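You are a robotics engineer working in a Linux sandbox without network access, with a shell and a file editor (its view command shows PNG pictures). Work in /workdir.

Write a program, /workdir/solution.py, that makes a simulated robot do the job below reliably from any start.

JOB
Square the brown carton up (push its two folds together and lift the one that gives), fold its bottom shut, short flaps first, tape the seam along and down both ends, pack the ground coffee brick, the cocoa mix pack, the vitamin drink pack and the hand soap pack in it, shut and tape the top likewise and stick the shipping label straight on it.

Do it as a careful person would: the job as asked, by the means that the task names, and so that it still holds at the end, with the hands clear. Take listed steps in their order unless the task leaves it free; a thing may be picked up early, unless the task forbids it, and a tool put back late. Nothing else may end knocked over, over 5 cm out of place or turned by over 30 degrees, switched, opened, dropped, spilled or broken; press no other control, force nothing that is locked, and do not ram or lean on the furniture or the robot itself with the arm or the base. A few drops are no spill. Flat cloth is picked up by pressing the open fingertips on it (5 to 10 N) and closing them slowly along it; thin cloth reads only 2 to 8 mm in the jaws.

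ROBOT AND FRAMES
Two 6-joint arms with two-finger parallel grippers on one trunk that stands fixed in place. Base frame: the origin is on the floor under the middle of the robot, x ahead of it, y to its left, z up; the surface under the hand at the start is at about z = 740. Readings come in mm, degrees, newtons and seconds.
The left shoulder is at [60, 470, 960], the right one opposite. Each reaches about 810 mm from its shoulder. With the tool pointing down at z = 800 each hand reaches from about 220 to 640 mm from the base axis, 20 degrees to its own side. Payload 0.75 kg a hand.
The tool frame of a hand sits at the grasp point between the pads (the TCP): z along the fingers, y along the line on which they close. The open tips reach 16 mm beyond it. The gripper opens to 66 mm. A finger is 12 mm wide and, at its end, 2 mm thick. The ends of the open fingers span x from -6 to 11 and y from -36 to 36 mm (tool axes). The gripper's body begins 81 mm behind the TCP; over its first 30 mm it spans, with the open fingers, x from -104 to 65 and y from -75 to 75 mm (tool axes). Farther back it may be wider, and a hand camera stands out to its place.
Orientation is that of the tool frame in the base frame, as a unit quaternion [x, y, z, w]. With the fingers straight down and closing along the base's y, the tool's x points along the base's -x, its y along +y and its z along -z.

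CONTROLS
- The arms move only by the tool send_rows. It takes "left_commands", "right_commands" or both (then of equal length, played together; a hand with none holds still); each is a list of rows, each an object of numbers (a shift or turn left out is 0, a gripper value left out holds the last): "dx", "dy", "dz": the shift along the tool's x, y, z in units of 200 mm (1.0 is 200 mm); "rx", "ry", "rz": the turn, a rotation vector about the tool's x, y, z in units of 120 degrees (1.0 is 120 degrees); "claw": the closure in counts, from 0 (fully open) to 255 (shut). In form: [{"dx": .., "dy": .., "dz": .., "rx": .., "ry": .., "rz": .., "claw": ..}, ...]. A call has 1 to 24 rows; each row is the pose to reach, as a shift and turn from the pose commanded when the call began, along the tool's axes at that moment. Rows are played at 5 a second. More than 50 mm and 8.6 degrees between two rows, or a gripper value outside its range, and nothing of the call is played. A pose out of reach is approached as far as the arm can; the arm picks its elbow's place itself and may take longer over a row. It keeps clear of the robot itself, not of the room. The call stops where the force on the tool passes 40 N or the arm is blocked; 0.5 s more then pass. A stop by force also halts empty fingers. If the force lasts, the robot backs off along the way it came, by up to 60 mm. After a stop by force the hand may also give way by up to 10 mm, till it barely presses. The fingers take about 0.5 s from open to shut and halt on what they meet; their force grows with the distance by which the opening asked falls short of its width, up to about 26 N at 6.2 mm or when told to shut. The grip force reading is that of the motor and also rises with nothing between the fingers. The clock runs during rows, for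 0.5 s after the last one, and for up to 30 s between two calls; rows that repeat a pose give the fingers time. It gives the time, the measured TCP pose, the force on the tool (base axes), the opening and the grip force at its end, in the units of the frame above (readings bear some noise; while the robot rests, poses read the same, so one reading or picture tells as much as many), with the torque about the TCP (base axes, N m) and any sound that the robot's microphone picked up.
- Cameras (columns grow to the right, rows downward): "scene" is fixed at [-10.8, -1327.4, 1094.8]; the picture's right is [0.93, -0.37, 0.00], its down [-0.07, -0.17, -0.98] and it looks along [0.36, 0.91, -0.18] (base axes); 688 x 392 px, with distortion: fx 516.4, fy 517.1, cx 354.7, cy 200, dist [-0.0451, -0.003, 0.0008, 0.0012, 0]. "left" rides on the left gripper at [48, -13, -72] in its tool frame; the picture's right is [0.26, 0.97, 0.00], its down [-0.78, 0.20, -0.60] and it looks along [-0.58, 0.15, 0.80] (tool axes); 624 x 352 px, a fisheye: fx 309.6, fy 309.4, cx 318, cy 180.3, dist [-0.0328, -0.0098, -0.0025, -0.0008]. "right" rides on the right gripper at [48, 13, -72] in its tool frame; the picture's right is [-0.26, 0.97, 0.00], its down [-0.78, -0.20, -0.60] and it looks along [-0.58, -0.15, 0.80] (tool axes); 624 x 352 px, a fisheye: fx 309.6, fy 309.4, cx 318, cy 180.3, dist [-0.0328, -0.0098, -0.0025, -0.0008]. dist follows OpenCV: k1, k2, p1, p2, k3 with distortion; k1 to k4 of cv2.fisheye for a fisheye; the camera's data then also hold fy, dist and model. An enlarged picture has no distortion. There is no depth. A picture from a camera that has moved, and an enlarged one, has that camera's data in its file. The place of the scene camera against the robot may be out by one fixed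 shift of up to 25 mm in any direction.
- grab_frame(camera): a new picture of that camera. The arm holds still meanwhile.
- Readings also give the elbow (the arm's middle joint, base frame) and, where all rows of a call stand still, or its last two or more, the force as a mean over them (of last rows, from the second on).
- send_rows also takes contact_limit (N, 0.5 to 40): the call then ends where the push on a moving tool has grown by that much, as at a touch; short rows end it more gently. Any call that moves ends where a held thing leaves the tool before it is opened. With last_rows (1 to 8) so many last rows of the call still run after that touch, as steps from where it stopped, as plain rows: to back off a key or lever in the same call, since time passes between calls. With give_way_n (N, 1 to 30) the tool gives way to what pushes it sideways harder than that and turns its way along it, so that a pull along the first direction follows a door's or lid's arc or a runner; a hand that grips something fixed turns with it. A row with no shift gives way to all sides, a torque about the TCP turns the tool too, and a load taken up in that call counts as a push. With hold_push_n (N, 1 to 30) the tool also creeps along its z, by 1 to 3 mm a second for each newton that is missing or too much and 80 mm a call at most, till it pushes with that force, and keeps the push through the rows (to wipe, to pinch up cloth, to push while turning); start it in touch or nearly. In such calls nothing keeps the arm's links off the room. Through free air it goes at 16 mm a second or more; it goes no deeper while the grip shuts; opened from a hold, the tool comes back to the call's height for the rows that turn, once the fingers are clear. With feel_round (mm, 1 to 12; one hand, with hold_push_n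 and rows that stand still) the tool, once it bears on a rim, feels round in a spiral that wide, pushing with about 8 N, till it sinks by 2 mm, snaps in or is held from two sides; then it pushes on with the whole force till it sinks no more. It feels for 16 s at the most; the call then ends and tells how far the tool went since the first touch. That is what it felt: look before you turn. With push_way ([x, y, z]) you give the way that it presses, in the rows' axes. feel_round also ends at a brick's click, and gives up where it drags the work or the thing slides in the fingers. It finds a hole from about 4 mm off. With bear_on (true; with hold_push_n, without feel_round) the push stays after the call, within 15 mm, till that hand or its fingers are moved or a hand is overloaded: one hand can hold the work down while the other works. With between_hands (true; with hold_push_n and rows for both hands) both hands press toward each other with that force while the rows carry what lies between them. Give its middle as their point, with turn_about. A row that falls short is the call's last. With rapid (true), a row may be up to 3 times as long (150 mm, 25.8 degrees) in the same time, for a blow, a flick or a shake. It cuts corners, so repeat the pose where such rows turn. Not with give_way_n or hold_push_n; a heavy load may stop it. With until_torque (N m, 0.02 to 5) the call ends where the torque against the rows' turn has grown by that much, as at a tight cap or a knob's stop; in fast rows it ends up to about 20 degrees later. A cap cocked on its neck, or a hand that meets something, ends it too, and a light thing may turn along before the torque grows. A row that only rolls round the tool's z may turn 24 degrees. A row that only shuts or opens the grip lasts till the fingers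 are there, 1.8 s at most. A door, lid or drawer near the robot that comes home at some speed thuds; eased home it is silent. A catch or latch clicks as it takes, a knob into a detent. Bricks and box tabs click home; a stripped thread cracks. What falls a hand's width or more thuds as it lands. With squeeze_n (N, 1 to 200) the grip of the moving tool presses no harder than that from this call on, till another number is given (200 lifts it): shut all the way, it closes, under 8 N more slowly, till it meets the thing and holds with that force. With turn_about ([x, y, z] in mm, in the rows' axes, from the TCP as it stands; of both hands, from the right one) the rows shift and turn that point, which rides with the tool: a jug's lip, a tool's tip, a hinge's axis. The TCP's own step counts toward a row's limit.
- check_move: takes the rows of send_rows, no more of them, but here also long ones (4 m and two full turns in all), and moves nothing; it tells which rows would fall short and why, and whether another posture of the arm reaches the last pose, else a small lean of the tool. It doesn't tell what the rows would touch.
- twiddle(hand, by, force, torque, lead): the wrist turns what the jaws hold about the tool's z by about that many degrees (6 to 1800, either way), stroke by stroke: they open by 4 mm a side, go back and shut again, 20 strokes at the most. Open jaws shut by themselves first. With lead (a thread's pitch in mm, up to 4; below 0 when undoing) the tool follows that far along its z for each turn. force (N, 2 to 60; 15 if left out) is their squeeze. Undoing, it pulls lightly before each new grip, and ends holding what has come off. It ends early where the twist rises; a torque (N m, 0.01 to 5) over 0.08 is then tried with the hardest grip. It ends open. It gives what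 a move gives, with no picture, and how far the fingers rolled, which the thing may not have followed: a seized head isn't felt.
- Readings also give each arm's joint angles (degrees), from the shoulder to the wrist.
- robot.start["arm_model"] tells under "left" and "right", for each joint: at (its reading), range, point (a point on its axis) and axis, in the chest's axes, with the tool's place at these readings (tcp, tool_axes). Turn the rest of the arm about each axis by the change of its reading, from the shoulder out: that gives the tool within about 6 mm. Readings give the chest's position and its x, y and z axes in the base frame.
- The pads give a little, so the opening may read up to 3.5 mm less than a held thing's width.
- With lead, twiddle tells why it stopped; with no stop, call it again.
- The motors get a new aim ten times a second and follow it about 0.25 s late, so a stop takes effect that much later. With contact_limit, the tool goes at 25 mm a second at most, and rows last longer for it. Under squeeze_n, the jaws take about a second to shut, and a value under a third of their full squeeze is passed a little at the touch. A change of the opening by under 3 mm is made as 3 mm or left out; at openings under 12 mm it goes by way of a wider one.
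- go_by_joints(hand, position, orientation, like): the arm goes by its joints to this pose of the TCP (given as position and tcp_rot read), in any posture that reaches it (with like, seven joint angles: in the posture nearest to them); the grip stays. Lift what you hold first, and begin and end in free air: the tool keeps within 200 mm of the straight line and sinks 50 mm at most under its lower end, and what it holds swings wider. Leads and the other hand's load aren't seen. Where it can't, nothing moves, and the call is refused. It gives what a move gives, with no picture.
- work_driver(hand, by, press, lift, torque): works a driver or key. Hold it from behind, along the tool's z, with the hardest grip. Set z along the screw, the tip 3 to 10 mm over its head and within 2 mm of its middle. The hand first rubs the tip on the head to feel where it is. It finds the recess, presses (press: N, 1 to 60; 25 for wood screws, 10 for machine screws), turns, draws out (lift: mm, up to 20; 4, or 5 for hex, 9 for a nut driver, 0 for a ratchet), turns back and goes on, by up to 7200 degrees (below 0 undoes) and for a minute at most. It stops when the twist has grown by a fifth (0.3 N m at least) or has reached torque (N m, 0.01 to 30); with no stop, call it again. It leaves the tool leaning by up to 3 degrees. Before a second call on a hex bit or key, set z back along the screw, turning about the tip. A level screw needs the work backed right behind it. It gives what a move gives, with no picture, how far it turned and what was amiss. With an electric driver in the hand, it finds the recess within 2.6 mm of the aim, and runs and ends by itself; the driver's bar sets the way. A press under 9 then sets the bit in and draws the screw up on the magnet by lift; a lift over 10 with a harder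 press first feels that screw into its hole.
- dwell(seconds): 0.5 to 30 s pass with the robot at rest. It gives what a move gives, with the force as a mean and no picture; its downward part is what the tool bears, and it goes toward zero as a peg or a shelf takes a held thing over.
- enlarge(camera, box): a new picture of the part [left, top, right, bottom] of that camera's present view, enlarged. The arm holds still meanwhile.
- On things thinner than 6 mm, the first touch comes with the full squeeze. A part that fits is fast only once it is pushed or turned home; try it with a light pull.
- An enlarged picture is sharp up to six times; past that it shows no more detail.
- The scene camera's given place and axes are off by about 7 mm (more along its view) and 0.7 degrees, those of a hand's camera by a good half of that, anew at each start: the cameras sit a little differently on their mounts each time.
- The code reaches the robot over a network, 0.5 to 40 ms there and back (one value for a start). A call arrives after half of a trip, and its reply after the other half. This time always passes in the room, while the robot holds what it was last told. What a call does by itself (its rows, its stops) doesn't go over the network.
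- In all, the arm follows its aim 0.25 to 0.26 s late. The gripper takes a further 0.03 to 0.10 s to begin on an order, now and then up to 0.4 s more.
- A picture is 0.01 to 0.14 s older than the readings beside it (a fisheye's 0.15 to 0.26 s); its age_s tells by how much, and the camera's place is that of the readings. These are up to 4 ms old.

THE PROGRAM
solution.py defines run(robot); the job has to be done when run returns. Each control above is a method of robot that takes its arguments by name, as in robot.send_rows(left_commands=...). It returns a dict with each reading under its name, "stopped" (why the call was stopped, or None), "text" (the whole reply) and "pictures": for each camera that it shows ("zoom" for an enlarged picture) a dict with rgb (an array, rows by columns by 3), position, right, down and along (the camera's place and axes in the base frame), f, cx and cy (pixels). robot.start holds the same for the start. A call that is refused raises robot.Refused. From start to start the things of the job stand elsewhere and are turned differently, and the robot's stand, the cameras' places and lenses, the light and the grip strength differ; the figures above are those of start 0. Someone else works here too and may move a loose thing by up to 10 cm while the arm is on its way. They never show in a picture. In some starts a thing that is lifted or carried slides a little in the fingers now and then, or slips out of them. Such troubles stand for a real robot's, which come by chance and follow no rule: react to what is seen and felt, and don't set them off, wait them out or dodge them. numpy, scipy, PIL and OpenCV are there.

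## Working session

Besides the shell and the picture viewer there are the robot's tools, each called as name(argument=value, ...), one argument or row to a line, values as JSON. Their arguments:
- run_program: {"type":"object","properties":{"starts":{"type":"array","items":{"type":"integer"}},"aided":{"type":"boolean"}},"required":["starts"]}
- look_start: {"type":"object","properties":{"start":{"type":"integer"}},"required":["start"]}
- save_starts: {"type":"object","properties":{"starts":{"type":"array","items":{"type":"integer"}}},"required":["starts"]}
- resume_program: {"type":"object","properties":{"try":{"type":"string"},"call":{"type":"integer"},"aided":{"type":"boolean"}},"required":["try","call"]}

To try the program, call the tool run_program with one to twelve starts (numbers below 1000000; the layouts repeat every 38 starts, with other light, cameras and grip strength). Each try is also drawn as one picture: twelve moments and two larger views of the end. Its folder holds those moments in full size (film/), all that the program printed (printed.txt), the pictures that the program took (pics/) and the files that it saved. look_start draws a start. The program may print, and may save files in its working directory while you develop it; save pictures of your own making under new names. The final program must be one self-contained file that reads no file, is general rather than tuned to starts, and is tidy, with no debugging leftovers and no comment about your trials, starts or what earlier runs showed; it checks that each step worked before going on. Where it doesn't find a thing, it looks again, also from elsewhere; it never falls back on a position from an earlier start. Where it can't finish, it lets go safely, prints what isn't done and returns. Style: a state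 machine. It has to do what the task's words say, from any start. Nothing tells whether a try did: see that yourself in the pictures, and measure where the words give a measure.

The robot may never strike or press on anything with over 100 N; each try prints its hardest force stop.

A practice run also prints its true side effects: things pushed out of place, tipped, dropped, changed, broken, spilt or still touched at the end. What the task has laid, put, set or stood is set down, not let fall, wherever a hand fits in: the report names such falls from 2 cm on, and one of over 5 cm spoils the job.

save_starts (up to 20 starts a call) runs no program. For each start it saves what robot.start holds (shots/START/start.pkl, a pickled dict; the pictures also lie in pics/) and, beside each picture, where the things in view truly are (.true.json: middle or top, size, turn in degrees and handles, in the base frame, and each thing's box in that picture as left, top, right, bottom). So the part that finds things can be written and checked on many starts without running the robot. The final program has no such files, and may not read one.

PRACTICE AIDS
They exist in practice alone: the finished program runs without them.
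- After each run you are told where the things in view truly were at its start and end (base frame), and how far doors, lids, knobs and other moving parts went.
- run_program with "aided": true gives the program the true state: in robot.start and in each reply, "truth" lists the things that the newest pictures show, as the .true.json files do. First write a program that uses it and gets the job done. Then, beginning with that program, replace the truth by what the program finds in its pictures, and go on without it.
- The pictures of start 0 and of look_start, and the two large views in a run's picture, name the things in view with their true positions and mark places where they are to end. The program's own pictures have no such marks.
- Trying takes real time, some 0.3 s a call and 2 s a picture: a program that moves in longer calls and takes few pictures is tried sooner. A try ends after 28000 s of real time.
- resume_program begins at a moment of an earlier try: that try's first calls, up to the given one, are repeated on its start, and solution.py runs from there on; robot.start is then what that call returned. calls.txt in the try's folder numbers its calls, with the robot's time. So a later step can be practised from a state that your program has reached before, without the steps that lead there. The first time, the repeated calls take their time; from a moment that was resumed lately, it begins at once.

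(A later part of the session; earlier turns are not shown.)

```bash
cd /workdir && ls && wc -l src/*.py && cat build.sh && cat solution.py && cat dev/cfg.py
```

```text
an
build.sh
dev
dry.py
old
pics
runs
sh.sh
sheet.py
shots
showtrue.py
solution.py
src
start0
vs.sh
   284 src/a_geometry.py
   259 src/b_things.py
   331 src/c_rig.py
   381 src/d_sight.py
   178 src/e_ways.py
   202 src/f_job.py
   201 src/g_plan.py
   412 src/h_skills.py
   321 src/i_job.py
  2569 total
#!/bin/bash
cd /workdir; cat src/[a-z]_*.py > dev/job.py; python3 -c "import ast;ast.parse(open('/workdir/dev/job.py').read())"; wc -l dev/job.py
import sys
sys.path.insert(0,'/workdir/dev')
def run(robot):
    import exp, contextlib, traceback
    with open('out.txt','w') as f, contextlib.redirect_stdout(f):
        try: exp.run(robot)
        except Exception: print(traceback.format_exc()[-900:])
STOP=(); TRACE=(); HELP=False; START=3; PICS=None
```

```bash
cd /workdir && cat src/c_rig.py src/b_things.py
```

```text
# ---------------------------------------------------------------------------------------------
# The arms
# ---------------------------------------------------------------------------------------------

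STIFFNESS = vec(2.8, 4.5, 4.3, 0.9, 1.45, 0.25)     # N m for a degree
FRICTION = vec(0.17, 0.38, 0.29, 0.12, 0.22, 0.17)  # degrees by which a joint trails its command
LOADED_FRICTION = vec(0, 1.68, 0.69, 0, 0, 0)       # and how much more for each metre of the wrist's lever
SAG = np.array([[0, 1.21, 0, 0, 0, 0],              # degrees for each metre of the lever of elbow, wrist and TCP
                [0, 1.43, 1.23, 0, 0, 0],
                [0, 1.08, 0, 2.6, 1.35, 0]])
ROW_LENGTH, ROW_TURN, ROW_JOINT_TURN, ROWS_PER_CALL = 49.0, 8.5, 10.0, 24
SWEEP = vec(8, 8, 6, 3, 4, 2)                       # about how many mm the hand moves for a degree
ROOM = 24.0                                         # kept between a travelling hand and all else


class Stopped(Trouble):
    """The robot ended a move early."""


def tool_pose(side, q, errors):
    """The true tool pose; errors: six joint offsets, the shoulder's shift, the camera's shift and turn."""
    return shift(forward(side, q + errors[:6]), errors[6:9])


def camera_pose(side, q, errors):
    return tool_pose(side, q, errors) @ nominal_mount(side) @ pose(errors[9:12], turn_matrix(errors[12:15]))


class Arm:
    """What is known of one arm: its readings, its errors and what it was last told."""

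    def __init__(self, side, reply):
        self.side = side
        self.errors = np.zeros(15)
        self.trim = np.zeros(6)     # added to the joint goals so that the arm comes to rest on them
        self.drift = np.zeros(6)    # the way each joint last turned, -1 to 1
        self.forces = []            # (force, point of the tool) that the arm is to exert
        self.held = None            # what it carries
        self.opening = OPEN
        self.card = (0.22, 0.32)    # the carton's colour in this hand's camera
        self.read(reply)
        self.rest_here()

    def read(self, reply):
        side = self.side
        self.reported = pose(reply[side + "_position"], Rotation.from_quat(reply[side + "_tcp_rot"]).as_matrix())
        q = np.delete(np.array(reply[side + "_joint angles"], float), 2)
        J = np.radians(jacobian(side, q)[:3])
        miss = self.reported[:3, 3] - forward(side, q)[:3, 3]
        self.q = q + np.clip(J.T @ np.linalg.solve(J @ J.T + np.eye(3), miss), -0.1, 0.1)
        self.force = np.array(reply.get(side + "_mean force", reply[side + "_wrist_force"]), float)
        self.width = reply[side + "_grip_width"]

    def rest_here(self):
        """Takes the present pose for the commanded one, as the robot does after a stop."""
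        self.commanded = self.reported
        self.goal_q = self.q.copy()
        self.aimed_q = self.goal_q + self.trim

    def tool(self, q=None):
        return tool_pose(self.side, self.q if q is None else q, self.errors)

    def goal(self):
        return self.tool(self.goal_q)

    def lag(self):
        return self.tool()[:3, 3] - self.goal()[:3, 3]

    def astray(self):
        return np.abs(self.q - self.goal_q).max() > 45 or np.greater(gap_between(self.tool(), self.goal()), (90, 25)).any()

    def exert(self, force=None, point=(0, 0, 0)):
        self.forces = [] if force is None else [(force, point)]

    def grasps(self, thing):
        return thing.grasp[0] < self.width < thing.grasp[1]

    def postures(self, M):
        return [q - self.errors[:6] for q in inverse(self.side, shift(M, -self.errors[6:9]))]

    def follow(self, poses, q):
        """The joint angles for a row of poses, each as near as can be to those before."""
        track = []
        for M in poses:
            options = [q + wrap(option - q) for option in self.postures(M)]
            if not options:
                raise Trouble(f"the {self.side} arm cannot reach {M[:3, 3].round()}")
            q = min(options, key=lambda option: np.abs(option - q).sum())
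            if joint_margin(q) < 2:
                raise Trouble(f"the {self.side} arm meets a joint's limit at {M[:3, 3].round()}")
            track.append(q)
        return track

    def command(self, q):
        """The pose to command so that the soft joints come to q and exert the wanted forces."""
        aimed = q + self.trim
        self.drift = np.clip(self.drift + (aimed - self.aimed_q) / 0.12, -1, 1)
        self.goal_q, self.aimed_q = q, aimed
        M, joints, axes = links(self.side, q + self.errors[:6])

        def torques(force, place):
            return (np.cross(place - joints, force) * axes).sum(1) / 1000

        levers = np.array([torques(Z, place) for place in (joints[2], joints[3], M[:3, 3])])
        loads = [(held.thing.weight * Z, at(held.in_tool(), held.thing.centre)) for held in [self.held] if held]
        bends = (SAG * levers).sum(0) + sum(torques(force, at(M, point)) / STIFFNESS for force, point in self.forces + loads)
        return forward(self.side, aimed + bends + self.drift * (FRICTION + LOADED_FRICTION * np.abs(levers[1])))

    def posture_for(self, way):
        """The best joint angles to begin a way with, and how awkward the way is; None if it cannot be gone."""
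        poses, options = dense(way), []
        for q in self.postures(way[0]):
            try:
                track = np.array([q] + self.follow(poses, q))
            except Trouble:
                continue
            strains = (15 - min(joint_margin(q) for q in track), np.abs(np.diff(track, axis=0)).max() - 20,
                       max(reach(self.side, M) for M in poses) - 550, 16 - np.abs(track[:, 4]).min())
            options.append((np.abs(q - self.goal_q).sum() / 4 + np.maximum(strains, 0) @ (10, 3, 2, 6), q))
        return min(options, key=lambda option: option[0], default=None)

    def body(self, opening=None):
        """The boxes of the hand and of what it carries, in the tool's frame."""
        carried = [(inv(self.tool()) @ place, half) for place, half in self.held.boxes()] if self.held else []
        return hand_boxes(np.eye(4), self.opening if opening is None else opening) + carried

    def forearm(self, q):
        return links(self.side, q + self.errors[:6])[1][2:4] + self.errors[6:9]

    def own_boxes(self):
        return hand_boxes(self.tool(), self.opening) + [rod(*self.forearm(self.q), 38)]

    def boxes(self):
        return self.own_boxes() + (self.held.boxes() if self.held else [])

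    def route(self, goal, obstacles, opening=None):
        """Postures that lead to the goal with room to spare; only near its ends may a route pass closer."""
        start, points = self.goal_q, skin(self.body(opening) + self.body(), 25)

        def room(q):
            forearm = np.linspace(*self.forearm(q), 8)
            return min(clearance(at(self.tool(q), points), obstacles, 40), clearance(forearm, obstacles, 80) - 40)

        def raised(q, height):
            options = self.postures(shift(self.tool(q), height * Z))
            return min(options, key=lambda option: np.abs(option - q).sum(), default=q - height / 8 * np.eye(6)[1])

        def shortfall(corners, bearable):
            track = np.concatenate([np.linspace(a, b, 2 + int(np.abs(b - a) @ SWEEP / 30))
                                    for a, b in zip(corners, corners[1:])])
            worst = 0
            for q in track[rng.permutation(len(track))]:
                wanted = min([ROOM] + [gap - 3 + np.abs(q - end) @ SWEEP / 8 for end, gap in ends])
                worst = max(worst, wanted - room(q) if joint_margin(q) > 2 else 1e3)
                if worst >= bearable:
                    break
            return worst

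        rng, ends = np.random.default_rng(1), [(q, room(q)) for q in (start, goal)]
        routes = [[]] + [[raised(start, a), raised(goal, b)] for a in (0, 60, 140, 240) for b in (0, 60, 140, 240)]
        for _ in range(60):
            via = start + (goal - start) * rng.random(6) + rng.normal((0, -20, -5, 0, 0, 0), (18, 15, 20, 25, 25, 25))
            routes.append([raised(start, rng.uniform(0, 150)), via, raised(goal, rng.uniform(0, 150))])
        routes.sort(key=lambda vias: (np.abs(np.diff([start] + vias + [goal], axis=0)) @ SWEEP).sum())
        best, least = None, ROOM / 2
        for vias in routes:
            missing = shortfall([start] + vias + [goal], least)
            if missing < least:
                best, least = vias + [goal], missing
            if least == 0:
                break
        if best is None:
            raise Trouble(f"the {self.side} arm has no free way to {self.tool(goal)[:3, 3].round()}")
        return best


def other(side):
    return RIGHT if side == LEFT else LEFT


def listed(poses):
    return poses if isinstance(poses, list) else [poses]


class Rig:
    """Moves the two arms in true base coordinates."""

    def __init__(self, robot):
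        self.robot = robot
        self.arms = {side: Arm(side, robot.start) for side in SIDES}
        self.heard = []

    def __getitem__(self, side):
        return self.arms[side]

    def call(self, name, **arguments):
        try:
            reply = getattr(self.robot, name)(**arguments)
        except self.robot.Refused as refusal:
            raise Trouble(f"{name} was refused: {refusal}") from refusal
        if "left_position" in reply:
            for arm in self.arms.values():
                arm.read(reply)
        self.heard += [line for line in reply["text"].split("\n") if line.startswith("heard")]
        return reply

    def wake(self, side):
        """A short move by joints, after which the commanded pose is known."""
        arm = self[side]
        M = shift(arm.reported, 10 * Z)
        arm.rest_here()
        self.call("go_by_joints", hand=side, position=M[:3, 3].tolist(), like=np.insert(arm.q, 2, 0).tolist(),
                  orientation=Rotation.from_matrix(M[:3, :3]).as_quat().tolist())
        arm.rest_here()
        arm.commanded = M

    def play(self, tracks, openings=None, **options):
        """Plays joint goals, one a row. An opening is one value or a list with one for each row."""
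        count = max(len(track) for track in tracks.values())
        steps = {side: [] for side in tracks}
        last = {side: self[side].commanded for side in tracks}
        row, short = 0, False
        while row < count or short:
            short = False
            for side, track in tracks.items():
                M = self[side].command(track[min(row, len(track) - 1)])
                length, turn = gap_between(last[side], M)
                excess = max(length / ROW_LENGTH, turn / ROW_TURN)
                if excess > 1:
                    M, short = between(last[side], M, [1 / excess])[0], True
                wanted = listed((openings or {}).get(side, [None]))
                steps[side].append((M, wanted[min(row, len(wanted) - 1)]))
                last[side] = M
            row += 1
        for first in range(0, row, ROWS_PER_CALL):
            self.send({side: steps[side][first:first + ROWS_PER_CALL] for side in tracks}, options)
        for side in tracks:
            if self[side].astray():
                self.wake(side)
                raise Stopped(f"the {side} arm is not where it was sent")

    def send(self, steps, options):
        commands = {}
        for side, poses in steps.items():
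            arm, rows = self[side], []
            for M, opening in poses:
                D = inv(arm.commanded) @ M
                row = dict(zip(("dx", "dy", "dz", "rx", "ry", "rz"),
                               np.r_[D[:3, 3] / 200, turn_vector(D[:3, :3]) / 120].tolist()))
                if opening is not None:
                    arm.opening = float(np.clip(opening, SHUT, OPEN))
                    row["claw"] = 255 * (1 - arm.opening / OPEN)
                rows.append(row)
            commands[side + "_commands"] = rows
        reply = self.call("send_rows", **commands, **options)
        for side, poses in steps.items():
            self[side].commanded = poses[-1][0]
            if reply["stopped"]:
                self[side].rest_here()
        if reply["stopped"]:
            raise Stopped(reply["stopped"])

    def move(self, ways, step=30, turn=6.5, openings=None, **options):
        """Straight lines through the poses of each side, by step mm and turn degrees a row at most."""
        ways = {side: listed(way) for side, way in ways.items()}
        tracks = {side: [self[side].goal_q] for side in ways}
        for leg in range(max(len(way) for way in ways.values())):
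            ends = {side: (self[side].tool(tracks[side][-1]), way[min(leg, len(way) - 1)]) for side, way in ways.items()}
            gaps = np.array([gap_between(*pair) for pair in ends.values()])
            count = max(1, math.ceil((gaps / (step, turn)).max() - 1e-3))
            for _ in range(3):
                shares = np.arange(1, count + 1) / count
                legs = {side: self[side].follow(between(*ends[side], shares), tracks[side][-1]) for side in ways}
                fastest = max(np.abs(np.diff([tracks[side][-1]] + legs[side], axis=0)).max() for side in ways)
                if fastest < 1.5 * ROW_JOINT_TURN:
                    break
                count *= 2
            for side in ways:
                tracks[side] += legs[side]
        self.play({side: track[1:] for side, track in tracks.items()}, openings, **options)

    def swing(self, routes, step=36, openings=None):
        """Straight lines in joint space through the postures of each side."""
        fine, rows = {}, {}
        for side, route in routes.items():
            corners = [self[side].goal_q] + list(route)
            fine[side] = np.concatenate([np.linspace(a, b, 25) for a, b in zip(corners, corners[1:])])
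            tools = [self[side].tool(q) for q in fine[side]]
            costs = np.array([gap_between(A, B) for A, B in zip(tools, tools[1:])]) / (step, step / 5)
            joints = np.abs(np.diff(fine[side], axis=0)).max(1) / ROW_JOINT_TURN
            rows[side] = np.r_[0, np.cumsum(np.maximum(costs.max(1), joints) + 1e-9)]
        count = max(1, math.ceil(max(r[-1] for r in rows.values())))
        shares = np.arange(1, count + 1) / count
        self.play({side: list(np.column_stack([np.interp(shares * rows[side][-1], rows[side], joint)
                                               for joint in fine[side].T])) for side in routes}, openings)

    def travel(self, side, q, obstacles, opening=None, step=36):
        route = self[side].route(q, obstacles + self[other(side)].boxes(), opening)
        self.swing({side: route}, step, None if opening is None else {side: opening})

    def stay(self, sides, rows=1, openings=None, **options):
        self.play({side: [self[side].goal_q] * rows for side in sides}, openings, **options)

    def grip(self, side, opening, rows=2, **options):
        self.stay([side], rows, {side: opening}, **options)

    def settle(self, *sides, within=1.8, along=None):
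        """Trims the commands till the tools rest on their goals, or do so along one axis. For free hands."""
        weights = vec(1, 1, 1, 150, 150, 150)
        for _ in range(3 if along is None else 7):
            off = []
            for side in sides:
                arm = self[side]
                now, goal = arm.tool(), arm.goal()
                length, turn = gap_between(now, goal)
                miss = np.r_[-arm.lag(), np.radians(turn_vector(goal[:3, :3] @ now[:3, :3].T))]
                if along is not None:
                    length, turn, miss = abs(miss[:3] @ along), 0, np.r_[along * (miss[:3] @ along), 0, 0, 0]
                if length > within or turn > within / 1.5:
                    J = jacobian(side, arm.goal_q) * weights[:, None]
                    change = np.degrees(np.linalg.solve(J.T @ J + 30**2 * np.eye(6), J.T @ (miss * weights)))
                    arm.trim = np.clip(arm.trim + 0.8 * change, -4, 4)
                    off.append(side)
            if not off:
                return
            self.stay(off)

    def picture(self, side):
        return self.call("grab_frame", camera=side)["pictures"][side]


# ---------------------------------------------------------------------------------------------
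# The things
# ---------------------------------------------------------------------------------------------

# A part is a box. Its kind tells which outline a picture shows of it: "solid" (its silhouette),
# "sheet" (its broad face), "disc" (the circle on its top) or None; its tint names its colour.
Part = namedtuple("Part", "place half kind tint")


def part(M, x, y, z, kind=None, tint=None):
    return Part(*box(M, x, y, z), kind, tint)


def span(size):
    return -size / 2, size / 2


class Thing:
    """Something whose place is measured. Its first three values are x, y and yaw."""

    name = tint = top = None
    period = 360
    weight, centre = 0.0, vec(0, 0, 0)
    grasp = (-1, 8)     # between what the jaws read while they hold it

    def __init__(self, *values):
        self.values = vec(*values)
        self.sure = False   # whether it lies where its values say

    def frame(self, values=None):
        return flat_pose(*(self.values if values is None else values)[:3])

    def parts(self, values):
        raise NotImplementedError

    def boxes(self, values=None):
        return [(p.place, p.half) for p in self.parts(self.values if values is None else values)]

    def landmarks(self):
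        return skin([(p.place, p.half) for p in self.parts(self.values) if p.kind], 500)

    def middle(self):
        corners = skin(self.boxes(), 500)
        return (corners.min(0) + corners.max(0)) / 2

    def doubt(self):
        """How far each value may be from where it is expected."""
        return vec(40, 40, 20)

    def reversed(self):
        return self.changed(np.r_[self.values[:2], wrap(self.values[2] + 180)])

    def changed(self, values):
        twin = copy.copy(self)
        twin.values = np.array(values, float)
        return twin


class Pack(Thing):
    period, hand, squeeze = 180, LEFT, 12

    def __init__(self, name, tint, size, quarter):
        super().__init__(0, 0, 0)
        self.name, self.tint, self.size, self.quarter = name, tint, size, quarter
        self.grasp, self.opening = (size[1] - 6, size[1] + 3), min(OPEN, size[1] + 14)
        self.floor, self.moves = TABLE, 0

    def packed(self):
        return self.floor > TABLE

    @property
    def top(self):
        return self.floor + self.size[2]

    def frame(self, values=None):
        return flat_pose(*(self.values if values is None else values), self.floor)

    def parts(self, values):
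        return [part(self.frame(values), span(self.size[0]), span(self.size[1]), (0, self.size[2]), "solid", self.tint)]


class Label(Thing):
    """The shipping label. Its frame is in its middle, with x away from the end by which it is taken."""

    name, tint = "shipping label", "white"
    LENGTH, WIDTH = 114, 76

    def __init__(self, M, droop=(0, 0)):
        super().__init__(*M[:2, 3], yaw_of(M))
        self.top, self.droop = M[2, 3], droop

    def frame(self, values=None):
        return flat_pose(*(self.values if values is None else values), self.top)

    def parts(self, values):
        """Its three thirds; from the jaws, the second and the last hang down."""
        M, third, parts = self.frame(values) @ pose(-self.LENGTH / 2 * X), self.LENGTH / 3, []
        for bend in (*self.droop, 0):
            parts.append(part(M, (0, third), span(self.WIDTH), span(0.5), "sheet", self.tint))
            M = M @ pose(third * X, rot(Y, bend))
        return parts


class Feeder(Thing):
    """The label feeder. Its frame is under the label's middle, with x from the free end into the feeder."""

    name, tint, top, period = "label feeder", "white", TABLE + 75.5, 180

    def __init__(self):
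        super().__init__(0, 0, 0)
        self.has_label = True

    def label_place(self):
        return self.frame() @ pose(75.2 * Z)

    def parts(self, values):
        M = self.frame(values)
        label = part(M, span(Label.LENGTH), span(Label.WIDTH), (75, 75.5), "sheet", self.tint)
        return [part(M, (-33, 85), span(120), (0, 74))] + [label] * self.has_label


class Gun(Thing):
    """The tape gun. Its frame is in the roller's middle, with x from the handle toward the roller."""

    name, tint, top = "tape gun", "red", TABLE + 52
    hand, squeeze, grasp, opening = RIGHT, FULL_SQUEEZE, (16, 25), 42
    weight, centre = 4.1, vec(-125, 48, 0)

    def __init__(self):
        super().__init__(0, 0, 0)

    def frame(self, values=None):
        return flat_pose(*(self.values if values is None else values), TABLE + 29)

    def parts(self, values):
        M = self.frame(values)
        roll = M @ pose((-104, 60, 0))
        return [part(roll, span(76), span(76), (22, 24), "disc", self.tint),
                part(M, (-293, -165), (22.5, 44.5), span(16), "solid", self.tint),
                part(roll, span(100), span(100), (-29, 22)),
                part(M, (-50, 11), (-11, 30), span(56))]


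class Carton(Thing):
    """The carton. Its values: x, y, yaw, the angle between its walls, and the inward angles of the four upper flaps.

    Lying, its frame is under the front wall's middle, with x toward the fold that gives and y toward the top
    flaps. Standing, it is under the carton's middle, with x along the seam, away from the robot.
    """

    name, tint, top, period, grasp = "carton", "card", TABLE + 10, 180, (0.8, 8)
    LENGTH, WIDTH, HEIGHT, FLAP, BOARD, FLOOR = 220, 150, 101, 76, 3.6, 7.6
    WALL, FAR, NEAR, LEFT_FLAP, RIGHT_FLAP = 3, 4, 5, 6, 7
    LONG_FLAP = {LEFT: LEFT_FLAP, RIGHT: RIGHT_FLAP}

    def __init__(self):
        super().__init__(0, 0, 0, 2, 0, 0, 0, 0)
        self.stance = "flat"    # then "tube" (lying), "upturned" (standing on its top flaps) and "upright"

    def lies(self):
        return self.stance in ("flat", "tube")

    def shut(self):
        return min(self.values[self.LEFT_FLAP:]) >= 90

    def rim(self):
        """The height of the upper long flaps' hinges over the table."""
        return self.HEIGHT + (2.5 if self.stance == "upright" else self.FLAP)

    def mouth(self, values=None):
        """The frame in the middle between the upper long flaps' hinges, or, lying, between the bottom flaps'."""
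        values = self.values if values is None else values
        if not self.lies():
            return self.frame(values) @ pose(self.rim() * Z)
        s, c = sincos(values[self.WALL])
        middle = (c * self.WIDTH / 2, -self.HEIGHT / 2, self.BOARD + s * self.WIDTH / 2)
        return self.frame(values) @ pose(middle, rot(X, 90))

    def doubt(self):
        if self.lies():
            return vec(40, 40, 20, 0 if self.stance == "flat" else 20, 0, 0, 0, 0)
        return np.r_[40, 40, 20, 6, [0] * 4 if self.shut() else [20] * 4]

    def hinges(self, values=None):
        """For each upper flap, its hinge's frame (x along it, y inward, z up) and its wall's length."""
        values = self.values if values is None else values
        s, c = sincos(values[self.WALL])
        along, across, mouth = X * self.LENGTH / 2, vec(c, s, 0) * self.WIDTH / 2, self.mouth(values)
        sides = {self.FAR: (along - 4 * Z, across), self.NEAR: (-along - 4 * Z, -across),
                 self.LEFT_FLAP: (across, -along), self.RIGHT_FLAP: (-across, along)}
        return {flap: (mouth @ pose(middle, aim(Z, half)) @ pose(-self.BOARD / 2 * Y), 2 * norm(half))
                for flap, (middle, half) in sides.items()}

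    def flap(self, flap, angle=None):
        """An upper flap's frame, at its present or at another angle: x along its hinge, z toward its edge."""
        return self.hinges()[flap][0] @ pose(R=rot(X, -(self.values[flap] if angle is None else angle)))

    def label_place(self):
        """The label's frame where it is to stick: in the middle of the left top flap."""
        return self.mouth() @ pose((0, 39, 2.3))

    def moved(self, spot, stance=None, wall=None, flaps=None):
        """The carton as it would be at another spot (x, y, yaw) or in another shape."""
        twin = self.changed(np.r_[spot, self.values[self.WALL] if wall is None else wall,
                                  self.values[self.FAR:] if flaps is None else flaps])
        twin.stance = stance or self.stance
        return twin

    def centred(self, middle, yaw):
        """The flat carton with the middle of its outline at this place."""
        return self.moved((*(middle[:2] - rot(Z, yaw)[:2, 0] * self.WIDTH / 2), yaw))

    def reversed(self):
        """The flat carton that has the same outline, but lies the other way round."""
        return self.centred(self.middle(), wrap(self.values[2] + 180))

    def parts(self, values):
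        parts, board = [], span(self.BOARD)
        for flap, (hinge, length) in self.hinges(values).items():
            height = self.HEIGHT - (0 if length > self.WIDTH + 1 else 8)
            upper = hinge @ pose(R=rot(X, -values[flap]))
            lower = hinge @ pose(-height * Z, rot(X, 90 if self.stance == "upright" else 0))
            parts += [part(hinge, span(length), board, (-height, 0), "sheet", self.tint),
                      part(upper, span(length - 6), board, (0, self.FLAP), "sheet", self.tint),
                      part(lower, span(length - 6), board, (-self.FLAP, 0), "sheet", self.tint)]
        return parts


class Held(Thing):
    """A thing in a hand. Its values are the shift and turn, in the tool's frame, by which it has slid."""

    def __init__(self, thing, arm, taken):
        super().__init__(*np.zeros(6))
        self.thing, self.arm, self.taken, self.name, self.tint = thing, arm, taken, thing.name, thing.tint

    def in_tool(self, values=None):
        values = self.values if values is None else values
        return pose(values[:3], turn_matrix(values[3:])) @ self.taken

    def frame(self, values=None):
        return self.arm.tool() @ self.in_tool(values)

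    def hand_for(self, M):
        """The tool pose that brings the thing's frame to M."""
        return M @ inv(self.in_tool())

    def parts(self, values):
        M = self.frame(values) @ inv(self.thing.frame())
        return [p._replace(place=M @ p.place) for p in self.thing.parts(self.thing.values)]

    def doubt(self):
        return vec(8, 2, 8, 3, 10, 3)

    def release(self):
        """The thing stays where it is now."""
        self.thing.values[:3] = *self.frame()[:2, 3], yaw_of(self.frame())
        self.arm.held = None
```

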